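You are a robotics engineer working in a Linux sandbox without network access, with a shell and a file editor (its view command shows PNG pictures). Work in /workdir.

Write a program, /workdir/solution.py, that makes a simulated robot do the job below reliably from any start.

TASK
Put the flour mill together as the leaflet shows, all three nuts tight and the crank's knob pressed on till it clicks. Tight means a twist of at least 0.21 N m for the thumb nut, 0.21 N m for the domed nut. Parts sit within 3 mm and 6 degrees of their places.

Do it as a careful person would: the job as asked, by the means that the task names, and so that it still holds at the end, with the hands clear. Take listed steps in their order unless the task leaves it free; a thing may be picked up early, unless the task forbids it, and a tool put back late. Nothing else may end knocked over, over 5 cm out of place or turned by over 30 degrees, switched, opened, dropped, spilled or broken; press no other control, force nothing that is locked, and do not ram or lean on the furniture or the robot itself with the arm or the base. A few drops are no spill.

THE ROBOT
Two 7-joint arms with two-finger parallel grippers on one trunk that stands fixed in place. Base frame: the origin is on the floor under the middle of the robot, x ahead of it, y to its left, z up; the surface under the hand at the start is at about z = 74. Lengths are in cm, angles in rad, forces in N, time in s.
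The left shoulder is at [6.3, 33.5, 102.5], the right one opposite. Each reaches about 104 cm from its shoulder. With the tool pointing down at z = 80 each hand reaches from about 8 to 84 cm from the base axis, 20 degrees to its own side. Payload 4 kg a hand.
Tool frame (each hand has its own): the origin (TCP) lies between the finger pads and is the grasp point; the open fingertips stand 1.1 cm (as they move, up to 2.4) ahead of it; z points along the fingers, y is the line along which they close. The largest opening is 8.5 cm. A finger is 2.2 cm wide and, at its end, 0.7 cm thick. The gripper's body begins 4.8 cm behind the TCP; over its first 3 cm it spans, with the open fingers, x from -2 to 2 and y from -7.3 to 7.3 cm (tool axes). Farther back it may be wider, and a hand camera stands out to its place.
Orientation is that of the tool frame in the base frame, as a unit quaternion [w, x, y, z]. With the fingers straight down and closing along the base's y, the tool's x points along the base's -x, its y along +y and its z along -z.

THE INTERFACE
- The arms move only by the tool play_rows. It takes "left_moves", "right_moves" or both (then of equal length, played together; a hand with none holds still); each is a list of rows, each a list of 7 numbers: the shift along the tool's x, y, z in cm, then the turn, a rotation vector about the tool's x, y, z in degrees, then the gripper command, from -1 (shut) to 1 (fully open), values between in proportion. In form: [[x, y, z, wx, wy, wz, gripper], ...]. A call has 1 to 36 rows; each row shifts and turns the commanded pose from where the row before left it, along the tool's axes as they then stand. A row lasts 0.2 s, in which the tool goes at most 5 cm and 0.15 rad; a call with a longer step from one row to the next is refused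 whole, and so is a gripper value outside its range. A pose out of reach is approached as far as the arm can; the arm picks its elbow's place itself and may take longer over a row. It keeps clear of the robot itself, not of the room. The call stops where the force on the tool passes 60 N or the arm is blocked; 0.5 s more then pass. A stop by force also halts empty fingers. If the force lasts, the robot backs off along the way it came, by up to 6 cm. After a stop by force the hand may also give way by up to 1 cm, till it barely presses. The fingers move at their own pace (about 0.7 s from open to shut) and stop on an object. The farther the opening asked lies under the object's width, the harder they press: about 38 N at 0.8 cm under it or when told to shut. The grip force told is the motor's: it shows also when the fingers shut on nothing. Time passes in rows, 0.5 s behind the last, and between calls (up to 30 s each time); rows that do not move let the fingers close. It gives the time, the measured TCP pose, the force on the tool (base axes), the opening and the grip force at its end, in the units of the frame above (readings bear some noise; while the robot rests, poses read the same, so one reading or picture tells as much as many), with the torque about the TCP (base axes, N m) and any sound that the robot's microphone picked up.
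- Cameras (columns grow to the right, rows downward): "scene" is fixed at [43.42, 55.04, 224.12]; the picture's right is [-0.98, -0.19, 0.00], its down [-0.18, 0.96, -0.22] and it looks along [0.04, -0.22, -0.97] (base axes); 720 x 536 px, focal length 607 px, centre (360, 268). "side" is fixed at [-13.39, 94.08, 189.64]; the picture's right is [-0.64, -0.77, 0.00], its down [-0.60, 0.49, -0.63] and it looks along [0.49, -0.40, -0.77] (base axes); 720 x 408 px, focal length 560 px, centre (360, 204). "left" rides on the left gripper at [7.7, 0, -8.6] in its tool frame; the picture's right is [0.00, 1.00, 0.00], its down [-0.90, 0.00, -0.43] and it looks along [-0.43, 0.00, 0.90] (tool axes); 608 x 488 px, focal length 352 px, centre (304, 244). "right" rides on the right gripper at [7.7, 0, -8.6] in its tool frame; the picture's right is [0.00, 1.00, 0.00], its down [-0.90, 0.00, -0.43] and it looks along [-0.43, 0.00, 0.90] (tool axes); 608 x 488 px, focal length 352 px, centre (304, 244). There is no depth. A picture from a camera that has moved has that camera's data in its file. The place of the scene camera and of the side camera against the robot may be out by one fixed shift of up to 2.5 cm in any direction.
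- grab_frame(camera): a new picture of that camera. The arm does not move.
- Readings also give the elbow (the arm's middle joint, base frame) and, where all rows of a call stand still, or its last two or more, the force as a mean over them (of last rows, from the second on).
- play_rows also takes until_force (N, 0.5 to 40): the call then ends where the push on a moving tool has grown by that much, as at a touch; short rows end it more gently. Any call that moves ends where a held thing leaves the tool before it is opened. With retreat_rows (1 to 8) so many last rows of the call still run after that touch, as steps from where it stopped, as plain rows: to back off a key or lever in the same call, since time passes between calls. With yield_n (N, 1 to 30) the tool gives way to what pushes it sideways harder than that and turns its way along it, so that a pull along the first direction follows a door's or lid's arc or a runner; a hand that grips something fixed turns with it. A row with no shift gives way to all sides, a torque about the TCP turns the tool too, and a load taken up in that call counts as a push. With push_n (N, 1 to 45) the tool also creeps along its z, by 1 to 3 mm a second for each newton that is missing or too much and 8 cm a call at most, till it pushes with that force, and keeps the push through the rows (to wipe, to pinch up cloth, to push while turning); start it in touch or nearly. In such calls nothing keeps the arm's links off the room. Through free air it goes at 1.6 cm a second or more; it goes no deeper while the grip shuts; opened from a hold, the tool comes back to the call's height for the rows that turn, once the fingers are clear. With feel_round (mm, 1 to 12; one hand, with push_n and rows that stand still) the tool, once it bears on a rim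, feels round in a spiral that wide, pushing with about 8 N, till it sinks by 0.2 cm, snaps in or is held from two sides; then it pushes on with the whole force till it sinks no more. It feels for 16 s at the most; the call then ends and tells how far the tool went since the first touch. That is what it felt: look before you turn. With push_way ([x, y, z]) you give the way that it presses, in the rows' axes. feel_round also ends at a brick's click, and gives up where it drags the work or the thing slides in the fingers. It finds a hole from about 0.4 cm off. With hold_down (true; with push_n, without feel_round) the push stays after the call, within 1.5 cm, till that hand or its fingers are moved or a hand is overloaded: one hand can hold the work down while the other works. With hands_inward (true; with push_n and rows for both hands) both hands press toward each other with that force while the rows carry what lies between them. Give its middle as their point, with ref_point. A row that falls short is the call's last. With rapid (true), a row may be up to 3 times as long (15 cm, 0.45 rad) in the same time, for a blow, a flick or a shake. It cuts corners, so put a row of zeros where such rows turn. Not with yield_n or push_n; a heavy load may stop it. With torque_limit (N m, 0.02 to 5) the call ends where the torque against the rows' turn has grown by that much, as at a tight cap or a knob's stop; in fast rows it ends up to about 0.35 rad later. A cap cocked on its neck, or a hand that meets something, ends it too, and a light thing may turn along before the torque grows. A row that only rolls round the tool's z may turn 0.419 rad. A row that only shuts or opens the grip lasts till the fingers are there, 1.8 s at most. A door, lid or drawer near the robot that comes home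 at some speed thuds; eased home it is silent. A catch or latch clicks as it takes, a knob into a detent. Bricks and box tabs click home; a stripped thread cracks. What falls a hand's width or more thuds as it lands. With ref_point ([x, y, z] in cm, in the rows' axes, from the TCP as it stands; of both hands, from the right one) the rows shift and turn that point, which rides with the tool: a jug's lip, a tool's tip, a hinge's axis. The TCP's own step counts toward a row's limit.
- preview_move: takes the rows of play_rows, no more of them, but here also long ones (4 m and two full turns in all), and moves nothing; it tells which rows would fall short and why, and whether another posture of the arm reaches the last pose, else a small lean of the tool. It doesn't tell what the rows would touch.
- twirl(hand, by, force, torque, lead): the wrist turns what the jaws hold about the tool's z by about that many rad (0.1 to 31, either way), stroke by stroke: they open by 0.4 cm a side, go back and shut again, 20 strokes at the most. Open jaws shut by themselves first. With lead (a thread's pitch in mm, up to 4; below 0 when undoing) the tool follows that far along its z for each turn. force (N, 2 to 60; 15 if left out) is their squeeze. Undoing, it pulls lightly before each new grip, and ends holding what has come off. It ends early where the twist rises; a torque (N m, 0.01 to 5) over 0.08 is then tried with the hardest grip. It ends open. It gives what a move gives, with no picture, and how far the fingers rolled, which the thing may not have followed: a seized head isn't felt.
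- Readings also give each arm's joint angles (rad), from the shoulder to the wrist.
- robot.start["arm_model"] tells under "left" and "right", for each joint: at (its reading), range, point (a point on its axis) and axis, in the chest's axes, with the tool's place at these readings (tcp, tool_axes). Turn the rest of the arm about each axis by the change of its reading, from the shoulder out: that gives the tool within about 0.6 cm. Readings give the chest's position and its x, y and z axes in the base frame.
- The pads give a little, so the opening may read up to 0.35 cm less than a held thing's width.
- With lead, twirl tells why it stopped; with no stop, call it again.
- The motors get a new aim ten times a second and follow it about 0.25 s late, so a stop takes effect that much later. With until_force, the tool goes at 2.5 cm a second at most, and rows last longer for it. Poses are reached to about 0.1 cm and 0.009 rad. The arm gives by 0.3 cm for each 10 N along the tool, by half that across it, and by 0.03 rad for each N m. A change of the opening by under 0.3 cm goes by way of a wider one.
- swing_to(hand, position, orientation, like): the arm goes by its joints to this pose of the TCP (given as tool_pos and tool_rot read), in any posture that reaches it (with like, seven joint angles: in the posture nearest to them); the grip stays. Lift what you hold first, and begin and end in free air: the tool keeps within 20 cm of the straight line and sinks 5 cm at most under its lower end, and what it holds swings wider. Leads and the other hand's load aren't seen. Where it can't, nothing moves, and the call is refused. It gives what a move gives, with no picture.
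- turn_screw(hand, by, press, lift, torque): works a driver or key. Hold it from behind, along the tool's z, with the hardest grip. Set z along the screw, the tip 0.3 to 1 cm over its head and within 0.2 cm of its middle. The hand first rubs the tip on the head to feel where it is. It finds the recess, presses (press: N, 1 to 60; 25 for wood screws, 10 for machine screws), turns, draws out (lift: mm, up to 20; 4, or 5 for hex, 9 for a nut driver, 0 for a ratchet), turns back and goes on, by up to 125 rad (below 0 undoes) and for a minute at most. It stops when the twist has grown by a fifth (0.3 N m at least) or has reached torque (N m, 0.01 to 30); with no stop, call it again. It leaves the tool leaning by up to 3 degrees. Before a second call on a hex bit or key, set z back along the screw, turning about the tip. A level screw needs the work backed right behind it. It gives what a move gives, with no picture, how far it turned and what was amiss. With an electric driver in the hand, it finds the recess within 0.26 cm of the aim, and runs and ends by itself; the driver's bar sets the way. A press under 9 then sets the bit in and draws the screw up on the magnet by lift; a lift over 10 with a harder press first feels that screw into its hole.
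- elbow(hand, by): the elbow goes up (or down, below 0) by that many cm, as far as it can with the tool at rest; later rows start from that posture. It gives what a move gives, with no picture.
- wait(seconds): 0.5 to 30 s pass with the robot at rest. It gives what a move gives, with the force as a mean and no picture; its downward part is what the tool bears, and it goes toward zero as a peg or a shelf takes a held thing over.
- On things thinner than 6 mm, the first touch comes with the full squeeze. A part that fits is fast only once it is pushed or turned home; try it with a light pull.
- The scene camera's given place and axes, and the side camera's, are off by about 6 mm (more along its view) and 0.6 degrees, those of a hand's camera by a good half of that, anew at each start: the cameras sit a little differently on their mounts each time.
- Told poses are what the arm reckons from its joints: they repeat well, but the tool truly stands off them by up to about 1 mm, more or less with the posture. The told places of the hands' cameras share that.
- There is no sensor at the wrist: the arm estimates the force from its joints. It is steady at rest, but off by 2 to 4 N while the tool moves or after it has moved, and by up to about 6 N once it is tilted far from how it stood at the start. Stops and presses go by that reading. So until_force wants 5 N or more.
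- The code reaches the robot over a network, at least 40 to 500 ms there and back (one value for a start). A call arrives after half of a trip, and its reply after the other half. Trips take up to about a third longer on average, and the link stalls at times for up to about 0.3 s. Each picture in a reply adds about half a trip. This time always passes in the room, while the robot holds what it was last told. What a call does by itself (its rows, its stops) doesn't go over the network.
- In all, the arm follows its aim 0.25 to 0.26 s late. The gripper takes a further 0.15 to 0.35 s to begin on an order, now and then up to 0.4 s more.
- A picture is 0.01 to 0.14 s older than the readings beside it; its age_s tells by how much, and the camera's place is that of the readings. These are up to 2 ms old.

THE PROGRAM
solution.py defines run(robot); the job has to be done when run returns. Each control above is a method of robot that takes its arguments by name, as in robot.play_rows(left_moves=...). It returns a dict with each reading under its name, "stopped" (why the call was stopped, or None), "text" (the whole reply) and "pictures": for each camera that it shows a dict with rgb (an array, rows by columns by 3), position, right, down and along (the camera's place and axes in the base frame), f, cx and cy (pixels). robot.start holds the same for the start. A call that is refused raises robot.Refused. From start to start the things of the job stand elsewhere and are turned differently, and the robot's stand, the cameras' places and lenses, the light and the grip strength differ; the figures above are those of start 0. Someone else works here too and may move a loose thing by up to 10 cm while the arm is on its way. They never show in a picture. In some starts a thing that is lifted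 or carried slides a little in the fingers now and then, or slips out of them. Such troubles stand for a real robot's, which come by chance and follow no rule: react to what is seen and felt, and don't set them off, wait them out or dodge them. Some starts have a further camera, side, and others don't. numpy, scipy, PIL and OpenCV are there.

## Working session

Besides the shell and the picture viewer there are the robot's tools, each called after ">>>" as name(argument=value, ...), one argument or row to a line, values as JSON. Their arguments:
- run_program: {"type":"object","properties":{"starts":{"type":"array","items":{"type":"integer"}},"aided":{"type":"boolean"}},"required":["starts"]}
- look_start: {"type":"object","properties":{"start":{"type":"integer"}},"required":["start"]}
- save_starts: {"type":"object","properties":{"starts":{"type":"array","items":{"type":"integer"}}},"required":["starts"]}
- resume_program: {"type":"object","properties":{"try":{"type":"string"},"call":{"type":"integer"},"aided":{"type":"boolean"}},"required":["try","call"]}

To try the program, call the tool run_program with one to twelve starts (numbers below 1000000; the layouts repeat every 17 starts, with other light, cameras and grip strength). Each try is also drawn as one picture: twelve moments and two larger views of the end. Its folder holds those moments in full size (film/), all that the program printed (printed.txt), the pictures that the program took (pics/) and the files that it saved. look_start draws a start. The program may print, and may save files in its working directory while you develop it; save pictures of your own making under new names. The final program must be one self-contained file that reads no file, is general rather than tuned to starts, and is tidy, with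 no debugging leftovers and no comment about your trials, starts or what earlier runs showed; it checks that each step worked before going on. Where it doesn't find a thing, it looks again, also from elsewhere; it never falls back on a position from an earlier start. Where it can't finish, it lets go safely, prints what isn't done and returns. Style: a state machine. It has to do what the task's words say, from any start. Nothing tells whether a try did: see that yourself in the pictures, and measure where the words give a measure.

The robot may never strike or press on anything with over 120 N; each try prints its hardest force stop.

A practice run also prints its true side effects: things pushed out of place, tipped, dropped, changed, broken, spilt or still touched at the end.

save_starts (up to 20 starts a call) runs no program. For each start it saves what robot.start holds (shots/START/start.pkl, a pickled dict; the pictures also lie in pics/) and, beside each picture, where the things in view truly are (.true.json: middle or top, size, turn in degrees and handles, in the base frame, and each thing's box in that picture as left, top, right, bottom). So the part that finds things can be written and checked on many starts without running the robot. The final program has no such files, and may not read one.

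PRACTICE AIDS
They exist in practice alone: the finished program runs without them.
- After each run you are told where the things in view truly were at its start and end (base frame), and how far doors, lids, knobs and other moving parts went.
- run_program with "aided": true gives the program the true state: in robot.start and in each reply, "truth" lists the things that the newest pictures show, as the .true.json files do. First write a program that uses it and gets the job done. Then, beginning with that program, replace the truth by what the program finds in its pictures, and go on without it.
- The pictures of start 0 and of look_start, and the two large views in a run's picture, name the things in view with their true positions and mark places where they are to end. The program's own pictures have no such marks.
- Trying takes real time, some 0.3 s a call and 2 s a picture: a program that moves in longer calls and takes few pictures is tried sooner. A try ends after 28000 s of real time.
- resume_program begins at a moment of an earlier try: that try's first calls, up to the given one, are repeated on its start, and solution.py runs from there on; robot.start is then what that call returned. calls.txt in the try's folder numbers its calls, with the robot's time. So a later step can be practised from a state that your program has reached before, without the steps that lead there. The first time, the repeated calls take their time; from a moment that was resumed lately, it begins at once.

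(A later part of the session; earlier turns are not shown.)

>>> run_program(
  starts=[6,13,10,18,21,28,31,22,32,9],
  aided=true,
)

```text
start 6: the program ran to its end; ended at 2225 s after 1112 calls; force stops 0; side effects: mill bush on the floor; mill crank was dropped, not set down; mill bearing was dropped, not set down; mill spindle was dropped, not set down; mill pillar1 was dropped, not set down; picture: runs/013_start6/film.png
truly, at the start (base frame, cm): flour drawer middle [58.6, 39.7, 76.9], turned -90.0 degrees; flour drawer middle [58.6, 48.9, 76.9], turned -90.0 degrees; bronze bearing middle [43.3, -18.5, 76.4], turned -5.0 degrees; spindle middle [61.0, 5.3, 84.8], turned -90.0 degrees; lower millstone middle [51.9, 67.4, 75.8], turned 27.0 degrees; feed worm middle [37.1, 58.1, 76.7], turned -104.0 degrees; upper millstone middle [52.5, 59.0, 76.0], turned -90.0 degrees; stone case middle [44.5, 51.5, 77.9], turned -90.0 degrees; hopper middle [44.5, 40.5, 78.7], turned -90.0 degrees; black pillar middle [61.0, -2.0, 81.1], turned -90.0 degrees; black pillar middle [61.0, -8.8, 81.1], turned -90.0 degrees; bridge bar middle [41.7, -5.5, 76.5], turned -90.0 degrees; white bush middle [43.4, 6.6, 76.7], turned -10.0 degrees; crank middle [48.2, 0.6, 77.8], turned -90.0 degrees; thumb nut middle [67.4, 25.9, 74.7], turned 0.0 degrees; thumb nut middle [70.0, 16.2, 74.7], turned -9.0 degrees
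truly, at the end (base frame, cm): flour drawer middle [58.4, 58.4, 76.9], turned -90.0 degrees; flour drawer middle [58.3, 42.5, 76.9], turned -90.0 degrees; bronze bearing middle [43.3, 14.5, 76.4], turned 5.0 degrees; spindle middle [60.7, 11.0, 75.8], turned -85.0 degrees; lower millstone middle [52.0, 67.7, 75.7], turned 29.0 degrees; feed worm middle [37.1, 58.1, 76.7], turned -104.0 degrees; upper millstone middle [49.8, 62.6, 76.0], turned -27.0 degrees; stone case middle [44.5, 51.5, 77.9], turned -90.0 degrees; hopper middle [44.5, 40.5, 78.7], turned -90.0 degrees; black pillar middle [61.0, -2.0, 81.1], turned -90.0 degrees; black pillar middle [60.6, -4.4, 81.1], turned -108.0 degrees; bridge bar middle [46.3, -15.4, 75.7], turned -90.0 degrees; white bush middle [44.6, 35.2, 1.3], turned 128.0 degrees; crank middle [43.4, 26.8, 78.5], turned -89.0 degrees; thumb nut middle [67.4, 25.9, 74.7], turned 0.0 degrees; thumb nut middle [54.3, 0.5, 75.9], turned -19.0 degrees

start 13: the program ran to its end; ended at 2264 s after 1054 calls; force stops 0; side effects: mill spindle on the floor; mill nut0 was dropped, not set down; mill worm was dropped, not set down; mill crown was dropped, not set down; mill bridge was dropped, not set down; mill runner was dropped, not set down; picture: runs/013_start13/film.png
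truly, at the start (base frame, cm): flour drawer middle [53.6, 44.7, 76.9], turned -90.0 degrees; flour drawer middle [53.6, 53.9, 76.9], turned -90.0 degrees; bronze bearing middle [54.4, -20.1, 75.2], turned -11.0 degrees; spindle middle [56.0, 10.3, 84.8], turned -90.0 degrees; lower millstone middle [38.1, 69.4, 76.1], turned -75.0 degrees; feed worm middle [33.1, 54.0, 76.7], turned 46.0 degrees; upper millstone middle [45.6, 73.0, 75.5], turned 107.0 degrees; stone case middle [39.5, 56.5, 77.9], turned -90.0 degrees; hopper middle [39.5, 45.5, 78.7], turned -90.0 degrees; black pillar middle [56.0, 3.0, 81.1], turned -90.0 degrees; black pillar middle [56.0, -3.8, 81.1], turned -90.0 degrees; bridge bar middle [36.7, -0.5, 76.5], turned -90.0 degrees; white bush middle [44.3, 5.3, 76.7], turned -67.0 degrees; crank middle [64.0, 8.3, 75.1], turned 89.0 degrees; thumb nut middle [39.2, 13.4, 75.9], turned 38.0 degrees; thumb nut middle [65.1, 21.0, 74.7], turned -104.0 degrees
truly, at the end (base frame, cm): flour drawer middle [45.3, -4.5, 76.9], turned 90.0 degrees; flour drawer middle [47.7, 59.1, 76.9], turned -44.0 degrees; bronze bearing middle [49.3, 11.6, 76.4], turned 52.0 degrees; spindle middle [12.4, 71.7, 0.9], turned -148.0 degrees; lower millstone middle [42.0, 38.8, 76.1], turned -91.0 degrees; feed worm middle [33.8, 53.2, 76.7], turned 75.0 degrees; upper millstone middle [39.2, 27.7, 76.0], turned 16.0 degrees; stone case middle [41.4, 47.5, 81.2], turned -84.0 degrees; hopper middle [41.3, 47.4, 78.7], turned -40.0 degrees; black pillar middle [38.2, 31.3, 81.1], turned -163.0 degrees; black pillar middle [56.0, -3.8, 81.1], turned -90.0 degrees; bridge bar middle [49.4, 5.5, 75.7], turned 180.0 degrees; white bush middle [38.4, 21.7, 76.7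], turned 1.0 degrees; crank middle [59.6, 45.0, 77.0], turned 115.0 degrees; thumb nut middle [40.4, 13.9, 75.9], turned 43.0 degrees; thumb nut middle [59.6, 23.9, 82.9], turned -82.0 degrees

start 10: the program ran to its end; ended at 2905 s after 1314 calls; force stops 0; side effects: mill worm on the floor; mill pillar1 was dropped, not set down; mill worm was dropped, not set down; mill hopper was dropped, not set down; mill case was dropped, not set down; mill nut0 was dropped, not set down; picture: runs/013_start10/film.png
truly, at the start (base frame, cm): flour drawer middle [48.6, 49.7, 76.9], turned -90.0 degrees; flour drawer middle [48.6, 58.9, 76.9], turned -90.0 degrees; bronze bearing middle [46.0, 11.8, 76.4], turned -26.0 degrees; spindle middle [51.0, 15.3, 84.8], turned -90.0 degrees; lower millstone middle [49.7, 74.1, 76.1], turned -122.0 degrees; feed worm middle [35.4, 73.8, 76.7], turned 115.0 degrees; upper millstone middle [42.1, 79.1, 74.8], turned -100.0 degrees; stone case middle [34.5, 61.5, 77.9], turned -90.0 degrees; hopper middle [34.5, 50.5, 78.7], turned -90.0 degrees; black pillar middle [51.0, 8.0, 81.1], turned -90.0 degrees; black pillar middle [51.0, 1.2, 81.1], turned -90.0 degrees; bridge bar middle [31.7, 4.5, 76.5], turned -90.0 degrees; white bush middle [38.7, -9.2, 76.7], turned -33.0 degrees; crank middle [27.5, 35.6, 77.0], turned 81.0 degrees; thumb nut middle [57.3, 10.0, 75.3], turned 97.0 degrees; thumb nut middle [49.9, -13.4, 74.7], turned -102.0 degrees
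truly, at the end (base frame, cm): flour drawer middle [40.3, 50.6, 76.9], turned 0.0 degrees; flour drawer middle [48.7, 58.9, 76.9], turned -90.0 degrees; bronze bearing middle [33.3, 26.5, 76.4], turned -138.0 degrees; spindle middle [48.0, 65.2, 77.8], turned -135.0 degrees; lower millstone middle [49.6, 66.6, 76.1], turned -154.0 degrees; feed worm middle [34.1, 117.5, 1.2], turned -41.0 degrees; upper millstone middle [40.3, 53.0, 77.6], turned -9.0 degrees; stone case middle [35.0, 60.5, 77.9], turned -69.0 degrees; hopper middle [44.3, 10.6, 78.7], turned -28.0 degrees; black pillar middle [51.0, 8.0, 81.1], turned -90.0 degrees; black pillar middle [51.9, 20.5, 76.1], turned -72.0 degrees; bridge bar middle [31.7, 4.5, 76.5], turned -90.0 degrees; white bush middle [38.7, -9.2, 76.7], turned -33.0 degrees; crank middle [27.5, 35.6, 77.0], turned 81.0 degrees; thumb nut middle [33.3, 34.4, 75.9], turned 157.0 degrees; thumb nut middle [49.9, -13.4, 74.7], turned -102.0 degrees

start 18: the program ran to its end; ended at 2998 s after 1569 calls; force stops 0; side effects: mill nut0 was dropped, not set down; mill spindle was dropped, not set down; mill bearing was dropped, not set down; mill pillar1 was dropped, not set down; mill hopper was dropped, not set down; mill nut1 was dropped, not set down; picture: runs/013_start18/film.png
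truly, at the start (base frame, cm): flour drawer middle [53.6, 49.7, 76.9], turned -90.0 degrees; flour drawer middle [53.6, 58.9, 76.9], turned -90.0 degrees; bronze bearing middle [55.7, -15.7, 75.2], turned 177.0 degrees; spindle middle [56.0, 15.3, 84.8], turned -90.0 degrees; lower millstone middle [54.4, 77.6, 75.7], turned 62.0 degrees; feed worm middle [47.0, 77.9, 75.5], turned 125.0 degrees; upper millstone middle [47.5, 69.0, 76.0], turned -90.0 degrees; stone case middle [37.5, 74.1, 77.9], turned -14.0 degrees; hopper middle [39.5, 50.5, 78.7], turned -90.0 degrees; black pillar middle [56.0, 8.0, 81.1], turned -90.0 degrees; black pillar middle [56.0, 1.2, 81.1], turned -90.0 degrees; bridge bar middle [36.7, 4.5, 76.5], turned -90.0 degrees; white bush middle [51.4, -10.2, 76.7], turned -52.0 degrees; crank middle [62.4, 36.8, 75.8], turned 89.0 degrees; thumb nut middle [46.0, 18.9, 75.9], turned -161.0 degrees; thumb nut middle [60.2, -2.5, 75.9], turned 75.0 degrees
truly, at the end (base frame, cm): flour drawer middle [53.6, 49.7, 76.9], turned -90.0 degrees; flour drawer middle [53.3, 58.5, 76.9], turned 90.0 degrees; bronze bearing middle [38.4, 18.6, 76.4], turned 49.0 degrees; spindle middle [55.5, 19.1, 84.8], turned -89.0 degrees; lower millstone middle [49.4, 10.5, 76.1], turned -150.0 degrees; feed worm middle [38.4, 60.5, 76.7], turned -170.0 degrees; upper millstone middle [47.6, 69.0, 76.0], turned -90.0 degrees; stone case middle [38.3, 68.5, 77.9], turned 21.0 degrees; hopper middle [38.3, 50.5, 78.7], turned 40.0 degrees; black pillar middle [56.0, 7.9, 81.1], turned -90.0 degrees; black pillar middle [38.4, 32.6, 81.1], turned 117.0 degrees; bridge bar middle [36.7, 4.5, 76.5], turned -90.0 degrees; white bush middle [51.4, -10.2, 76.7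], turned -52.0 degrees; thumb nut middle [45.4, 20.2, 75.9], turned 130.0 degrees; thumb nut middle [38.2, 24.6, 75.9], turned 21.0 degrees; domed nut middle [48.7, -3.6, 76.4], turned 171.0 degrees

start 21: the program ran to its end; ended at 2408 s after 1096 calls; force stops 0; side effects: none; picture: runs/013_start21/film.png
truly, at the start (base frame, cm): flour drawer middle [58.6, 39.7, 76.9], turned -90.0 degrees; flour drawer middle [58.6, 48.9, 76.9], turned -90.0 degrees; bronze bearing middle [55.2, -26.0, 75.2], turned 36.0 degrees; spindle middle [61.0, 5.3, 84.8], turned -90.0 degrees; lower millstone middle [61.0, 68.9, 74.9], turned -142.0 degrees; feed worm middle [37.2, 63.0, 76.7], turned -23.0 degrees; upper millstone middle [49.6, 67.2, 75.7], turned 79.0 degrees; stone case middle [44.5, 51.5, 77.9], turned -90.0 degrees; hopper middle [44.5, 40.5, 78.7], turned -90.0 degrees; black pillar middle [61.0, -2.0, 81.1], turned -90.0 degrees; black pillar middle [61.0, -8.8, 81.1], turned -90.0 degrees; bridge bar middle [41.7, -5.5, 76.5], turned -90.0 degrees; white bush middle [49.5, -11.7, 76.7], turned -109.0 degrees; crank middle [69.6, -5.1, 76.4], turned -133.0 degrees; thumb nut middle [38.5, 11.1, 75.9], turned 110.0 degrees; thumb nut middle [65.5, -19.0, 75.9], turned -32.0 degrees
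truly, at the end (base frame, cm): flour drawer middle [43.3, 16.2, 78.3], turned 92.0 degrees; flour drawer middle [58.6, 48.9, 76.9], turned -90.0 degrees; bronze bearing middle [43.2, 30.3, 76.4], turned -37.0 degrees; spindle middle [61.0, 5.3, 84.8], turned -90.0 degrees; lower millstone middle [61.0, 68.9, 74.9], turned -142.0 degrees; feed worm middle [39.7, 58.1, 76.7], turned -58.0 degrees; upper millstone middle [49.6, 67.3, 75.7], turned 79.0 degrees; stone case middle [44.5, 51.5, 77.9], turned -90.0 degrees; hopper middle [44.5, 40.5, 78.7], turned -90.0 degrees; black pillar middle [58.2, 60.5, 81.1], turned 24.0 degrees; black pillar middle [61.0, -8.8, 81.1], turned -90.0 degrees; bridge bar middle [50.3, 6.3, 77.0], turned -60.0 degrees; white bush middle [78.6, 14.7, 75.3], turned -56.0 degrees; crank middle [50.3, -9.6, 77.0], turned 135.0 degrees; thumb nut middle [38.5, 11.1, 75.9], turned 110.0 degrees; thumb nut middle [65.5, -19.0, 75.9], turned -31.0 degrees

start 28: the program ran to its end; ended at 2413 s after 1096 calls; force stops 0; side effects: mill crown was dropped, not set down; mill nut1 was dropped, not set down; mill hopper was dropped, not set down; mill bridge was dropped, not set down; mill crank was dropped, not set down; picture: runs/013_start28/film.png
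truly, at the start (base frame, cm): flour drawer middle [65.6, 36.1, 75.7], turned -3.0 degrees; flour drawer middle [53.6, 58.9, 76.9], turned -90.0 degrees; bronze bearing middle [38.8, -9.9, 76.4], turned -112.0 degrees; spindle middle [56.0, 15.3, 84.8], turned -90.0 degrees; lower millstone middle [50.9, 78.9, 74.9], turned 132.0 degrees; feed worm middle [34.8, 60.8, 76.7], turned -5.0 degrees; upper millstone middle [47.5, 69.0, 76.0], turned -90.0 degrees; stone case middle [38.9, 78.2, 77.5], turned -162.0 degrees; hopper middle [39.5, 50.5, 78.7], turned -90.0 degrees; black pillar middle [56.0, 8.0, 81.1], turned -90.0 degrees; black pillar middle [56.0, 1.2, 81.1], turned -90.0 degrees; bridge bar middle [36.7, 4.5, 76.5], turned -90.0 degrees; white bush middle [54.8, -9.0, 76.7], turned 54.0 degrees; crank middle [43.2, 10.6, 77.8], turned -90.0 degrees; thumb nut middle [65.4, -8.4, 74.7], turned 137.0 degrees; thumb nut middle [57.9, -14.9, 74.7], turned 115.0 degrees
truly, at the end (base frame, cm): flour drawer middle [65.6, 36.1, 75.7], turned -3.0 degrees; flour drawer middle [53.3, 52.4, 76.9], turned -135.0 degrees; bronze bearing middle [38.8, -9.9, 76.4], turned -112.0 degrees; spindle middle [54.7, 22.6, 83.7], turned -52.0 degrees; lower millstone middle [50.9, 78.9, 74.9], turned 132.0 degrees; feed worm middle [34.8, 60.8, 76.7], turned -5.0 degrees; upper millstone middle [47.7, 64.2, 76.0], turned 118.0 degrees; stone case middle [38.3, 70.5, 77.9], turned 102.0 degrees; hopper middle [38.2, 50.6, 78.7], turned 145.0 degrees; black pillar middle [56.0, 8.0, 81.1], turned -90.0 degrees; black pillar middle [61.9, 18.3, 75.9], turned -89.0 degrees; bridge bar middle [41.2, 9.6, 76.4], turned -48.0 degrees; white bush middle [54.8, -9.0, 76.7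], turned 54.0 degrees; crank middle [46.8, 19.8, 76.3], turned -5.0 degrees; thumb nut middle [38.3, 32.5, 75.9], turned -23.0 degrees; thumb nut middle [55.0, 5.7, 75.9], turned 90.0 degrees

start 31: the program ran to its end; ended at 2140 s after 816 calls; force stops 0; side effects: none; picture: runs/013_start31/film.png
truly, at the start (base frame, cm): flour drawer middle [53.6, 39.7, 76.9], turned -90.0 degrees; flour drawer middle [41.6, 68.6, 76.5], turned -96.0 degrees; bronze bearing middle [64.5, 14.6, 75.2], turned 163.0 degrees; spindle middle [56.0, 5.3, 84.8], turned -90.0 degrees; lower millstone middle [56.5, 67.4, 75.8], turned 113.0 degrees; feed worm middle [33.8, 59.8, 76.7], turned 94.0 degrees; upper millstone middle [47.5, 59.0, 76.0], turned -90.0 degrees; stone case middle [39.5, 51.5, 77.9], turned -90.0 degrees; hopper middle [39.5, 40.5, 78.7], turned -90.0 degrees; black pillar middle [56.0, -2.0, 81.1], turned -90.0 degrees; black pillar middle [56.0, -8.8, 81.1], turned -90.0 degrees; bridge bar middle [36.7, -5.5, 76.5], turned -90.0 degrees; white bush middle [63.7, -2.8, 75.5], turned 60.0 degrees; crank middle [43.2, 0.6, 77.8], turned -90.0 degrees; thumb nut middle [50.4, -6.5, 75.9], turned -1.0 degrees; thumb nut middle [51.1, -11.2, 75.9], turned 65.0 degrees
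truly, at the end (base frame, cm): flour drawer middle [43.4, 32.7, 77.7], turned 157.0 degrees; flour drawer middle [41.6, 68.6, 76.5], turned -96.0 degrees; bronze bearing middle [64.5, 14.6, 75.2], turned 163.0 degrees; spindle middle [55.2, 10.4, 84.8], turned -62.0 degrees; lower millstone middle [56.5, 67.4, 75.8], turned 114.0 degrees; feed worm middle [33.8, 59.8, 76.7], turned 94.0 degrees; upper millstone middle [57.1, 55.7, 76.0], turned -84.0 degrees; stone case middle [39.5, 51.5, 77.9], turned -90.0 degrees; hopper middle [38.2, 38.6, 78.7], turned 106.0 degrees; black pillar middle [56.0, -2.0, 81.1], turned -90.0 degrees; black pillar middle [56.0, -8.8, 81.1], turned -90.0 degrees; bridge bar middle [36.7, -5.5, 76.5], turned -90.0 degrees; white bush middle [63.7, -2.8, 75.5], turned 60.0 degrees; crank middle [43.2, 0.6, 77.8], turned -90.0 degrees; thumb nut middle [50.4, -6.5, 75.9], turned -1.0 degrees; thumb nut middle [51.1, -11.2, 75.9], turned 65.0 degrees

start 22: the program ran to its end; ended at 2323 s after 990 calls; force stops 0; side effects: mill hopper was dropped, not set down; mill spindle was dropped, not set down; mill crank was dropped, not set down; mill pillar0 was dropped, not set down; mill bearing was dropped, not set down; picture: runs/013_start22/film.png
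truly, at the start (base frame, cm): flour drawer middle [63.6, 39.7, 76.9], turned -90.0 degrees; flour drawer middle [63.6, 48.9, 76.9], turned -90.0 degrees; bronze bearing middle [75.3, -16.8, 75.2], turned 52.0 degrees; spindle middle [66.0, 5.3, 84.8], turned -90.0 degrees; lower millstone middle [49.7, 68.0, 75.6], turned 15.0 degrees; feed worm middle [66.0, 69.0, 75.5], turned -145.0 degrees; upper millstone middle [57.8, 63.8, 76.0], turned 36.0 degrees; stone case middle [49.5, 51.5, 77.9], turned -90.0 degrees; hopper middle [49.5, 40.5, 78.7], turned -90.0 degrees; black pillar middle [66.0, -2.0, 81.1], turned -90.0 degrees; black pillar middle [66.0, -8.8, 81.1], turned -90.0 degrees; bridge bar middle [46.7, -5.5, 76.5], turned -90.0 degrees; white bush middle [59.3, -13.0, 76.7], turned -113.0 degrees; crank middle [53.2, 0.6, 77.8], turned -90.0 degrees; thumb nut middle [75.8, 17.3, 74.7], turned 110.0 degrees; thumb nut middle [43.1, 21.4, 75.9], turned 167.0 degrees
truly, at the end (base frame, cm): flour drawer middle [48.1, 28.2, 76.9], turned 7.0 degrees; flour drawer middle [63.6, 48.9, 76.9], turned -90.0 degrees; bronze bearing middle [63.3, 38.5, 76.4], turned 96.0 degrees; spindle middle [75.4, 11.8, 75.5], turned -72.0 degrees; lower millstone middle [49.7, 68.1, 75.6], turned 15.0 degrees; feed worm middle [66.0, 69.0, 75.5], turned -145.0 degrees; upper millstone middle [56.8, 42.5, 76.0], turned -170.0 degrees; stone case middle [49.5, 51.5, 77.9], turned -90.0 degrees; hopper middle [59.4, 60.4, 78.7], turned -120.0 degrees; black pillar middle [48.4, 40.4, 81.1], turned 128.0 degrees; black pillar middle [66.0, -8.8, 81.1], turned -90.0 degrees; bridge bar middle [46.7, -5.5, 76.5], turned -90.0 degrees; white bush middle [51.3, 20.6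, 76.7], turned 1.0 degrees; crank middle [45.5, 9.4, 76.1], turned -19.0 degrees; thumb nut middle [48.5, 16.8, 75.9], turned 125.0 degrees; thumb nut middle [43.1, 21.4, 75.9], turned 167.0 degrees

start 32: the program ran to its end; ended at 2112 s after 876 calls; force stops 0; side effects: mill bridge was dropped, not set down; mill spindle was dropped, not set down; mill hopper was dropped, not set down; mill bearing was dropped, not set down; mill crank was dropped, not set down; mill nut0 was dropped, not set down; picture: runs/013_start32/film.png
truly, at the start (base frame, cm): flour drawer middle [58.6, 39.7, 76.9], turned -90.0 degrees; flour drawer middle [58.6, 48.9, 76.9], turned -90.0 degrees; bronze bearing middle [68.9, -14.1, 75.2], turned 165.0 degrees; spindle middle [61.0, 5.3, 84.8], turned -90.0 degrees; lower millstone middle [54.9, 67.5, 75.8], turned 131.0 degrees; feed worm middle [38.6, 47.6, 76.7], turned 93.0 degrees; upper millstone middle [52.5, 59.0, 76.0], turned -90.0 degrees; stone case middle [43.4, 67.7, 77.7], turned 169.0 degrees; hopper middle [44.5, 40.5, 78.7], turned -90.0 degrees; black pillar middle [61.0, -2.0, 81.1], turned -90.0 degrees; black pillar middle [61.0, -8.8, 81.1], turned -90.0 degrees; bridge bar middle [41.7, -5.5, 76.5], turned -90.0 degrees; white bush middle [70.9, 4.8, 75.3], turned 91.0 degrees; crank middle [48.2, 0.6, 77.8], turned -90.0 degrees; thumb nut middle [54.2, -9.3, 75.9], turned -93.0 degrees; thumb nut middle [69.8, -4.1, 74.7], turned 21.0 degrees
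truly, at the end (base frame, cm): flour drawer middle [58.3, 40.5, 76.9], turned -135.0 degrees; flour drawer middle [43.2, 22.4, 76.9], turned 90.0 degrees; bronze bearing middle [67.8, -10.4, 75.2], turned -170.0 degrees; spindle middle [56.4, 10.5, 76.0], turned -86.0 degrees; lower millstone middle [54.9, 67.5, 75.8], turned 131.0 degrees; feed worm middle [38.6, 47.6, 76.7], turned 93.0 degrees; upper millstone middle [52.5, 59.0, 76.0], turned -90.0 degrees; stone case middle [43.4, 67.8, 77.7], turned 169.0 degrees; hopper middle [43.2, 54.5, 78.7], turned -50.0 degrees; black pillar middle [61.0, -2.0, 81.1], turned -90.0 degrees; black pillar middle [61.0, -8.8, 81.1], turned -90.0 degrees; bridge bar middle [51.2, 1.5, 76.3], turned -89.0 degrees; white bush middle [55.3, 34.5, 76.5], turned 107.0 degrees; crank middle [46.7, 41.6, 77.0], turned 44.0 degrees; thumb nut middle [54.7, 7.1, 75.9], turned 48.0 degrees; thumb nut middle [69.8, -4.1, 74.7], turned 21.0 degrees

start 9: the program ran to its end; ended at 2177 s after 859 calls; force stops 0; side effects: mill pillar1 was dropped, not set down; mill nut1 was dropped, not set down; mill spindle was dropped, not set down; mill case was dropped, not set down; mill bridge was dropped, not set down; picture: runs/013_start9/film.png
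truly, at the start (base frame, cm): flour drawer middle [68.6, 39.7, 76.9], turned -90.0 degrees; flour drawer middle [68.6, 48.9, 76.9], turned -90.0 degrees; bronze bearing middle [57.9, -8.8, 76.4], turned -6.0 degrees; spindle middle [71.0, 5.3, 84.8], turned -90.0 degrees; lower millstone middle [71.0, 59.0, 76.1], turned -90.0 degrees; feed worm middle [61.1, 68.5, 75.5], turned 102.0 degrees; upper millstone middle [50.0, 68.9, 75.4], turned 32.0 degrees; stone case middle [54.5, 51.5, 77.9], turned -90.0 degrees; hopper middle [54.5, 40.5, 78.7], turned -90.0 degrees; black pillar middle [71.0, -2.0, 81.1], turned -90.0 degrees; black pillar middle [71.0, -8.8, 81.1], turned -90.0 degrees; bridge bar middle [51.7, -5.5, 76.5], turned -90.0 degrees; white bush middle [51.5, 12.7, 76.7], turned -155.0 degrees; crank middle [75.5, 0.9, 77.0], turned 92.0 degrees; thumb nut middle [59.2, 8.3, 75.9], turned 79.0 degrees; thumb nut middle [79.5, 21.5, 74.7], turned -174.0 degrees
truly, at the end (base frame, cm): flour drawer middle [68.6, 39.7, 76.9], turned -90.0 degrees; flour drawer middle [56.3, -15.5, 76.9], turned 90.0 degrees; bronze bearing middle [57.9, -8.8, 76.4], turned -6.0 degrees; spindle middle [68.2, 50.5, 84.8], turned -150.0 degrees; lower millstone middle [71.0, 59.0, 76.1], turned -90.0 degrees; feed worm middle [63.0, 57.2, 76.7], turned 128.0 degrees; upper millstone middle [63.5, 25.9, 83.0], turned 7.0 degrees; stone case middle [53.2, 52.5, 77.9], turned -122.0 degrees; hopper middle [54.5, 40.4, 78.7], turned -93.0 degrees; black pillar middle [56.3, 60.6, 81.1], turned -2.0 degrees; black pillar middle [60.5, 45.1, 81.1], turned 5.0 degrees; bridge bar middle [51.5, 8.8, 76.6], turned -32.0 degrees; white bush middle [62.7, 20.1, 83.7],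 turned -147.0 degrees; crank middle [78.4, 0.6, 75.1], turned 90.0 degrees; thumb nut middle [59.3, 8.2, 75.9], turned 78.0 degrees; thumb nut middle [53.3, 22.3, 75.9], turned -87.0 degrees
```

```bash
cd /workdir; wc -l src/*.py; ls runs | tail -30
```

```text
    18 src/00_head.py
   147 src/10_geometry.py
    83 src/20_chain.py
   139 src/30_shapes.py
   243 src/35_kit.py
   221 src/40_vision.py
   226 src/45_finder.py
   290 src/50_hand.py
   136 src/60_planner.py
   313 src/65_bench.py
   456 src/70_job.py
  2272 total
010_start3
010_start5
011_start1
011_start11
011_start14
011_start3
011_start4
011_start5
012_start1
012_start17
012_start19
012_start24
012_start25
012_start26
012_start27
012_start29
012_start3
012_start30
012_start32
012_start33
013_start10
013_start13
013_start18
013_start21
013_start22
013_start28
013_start31
013_start32
013_start6
013_start9
```

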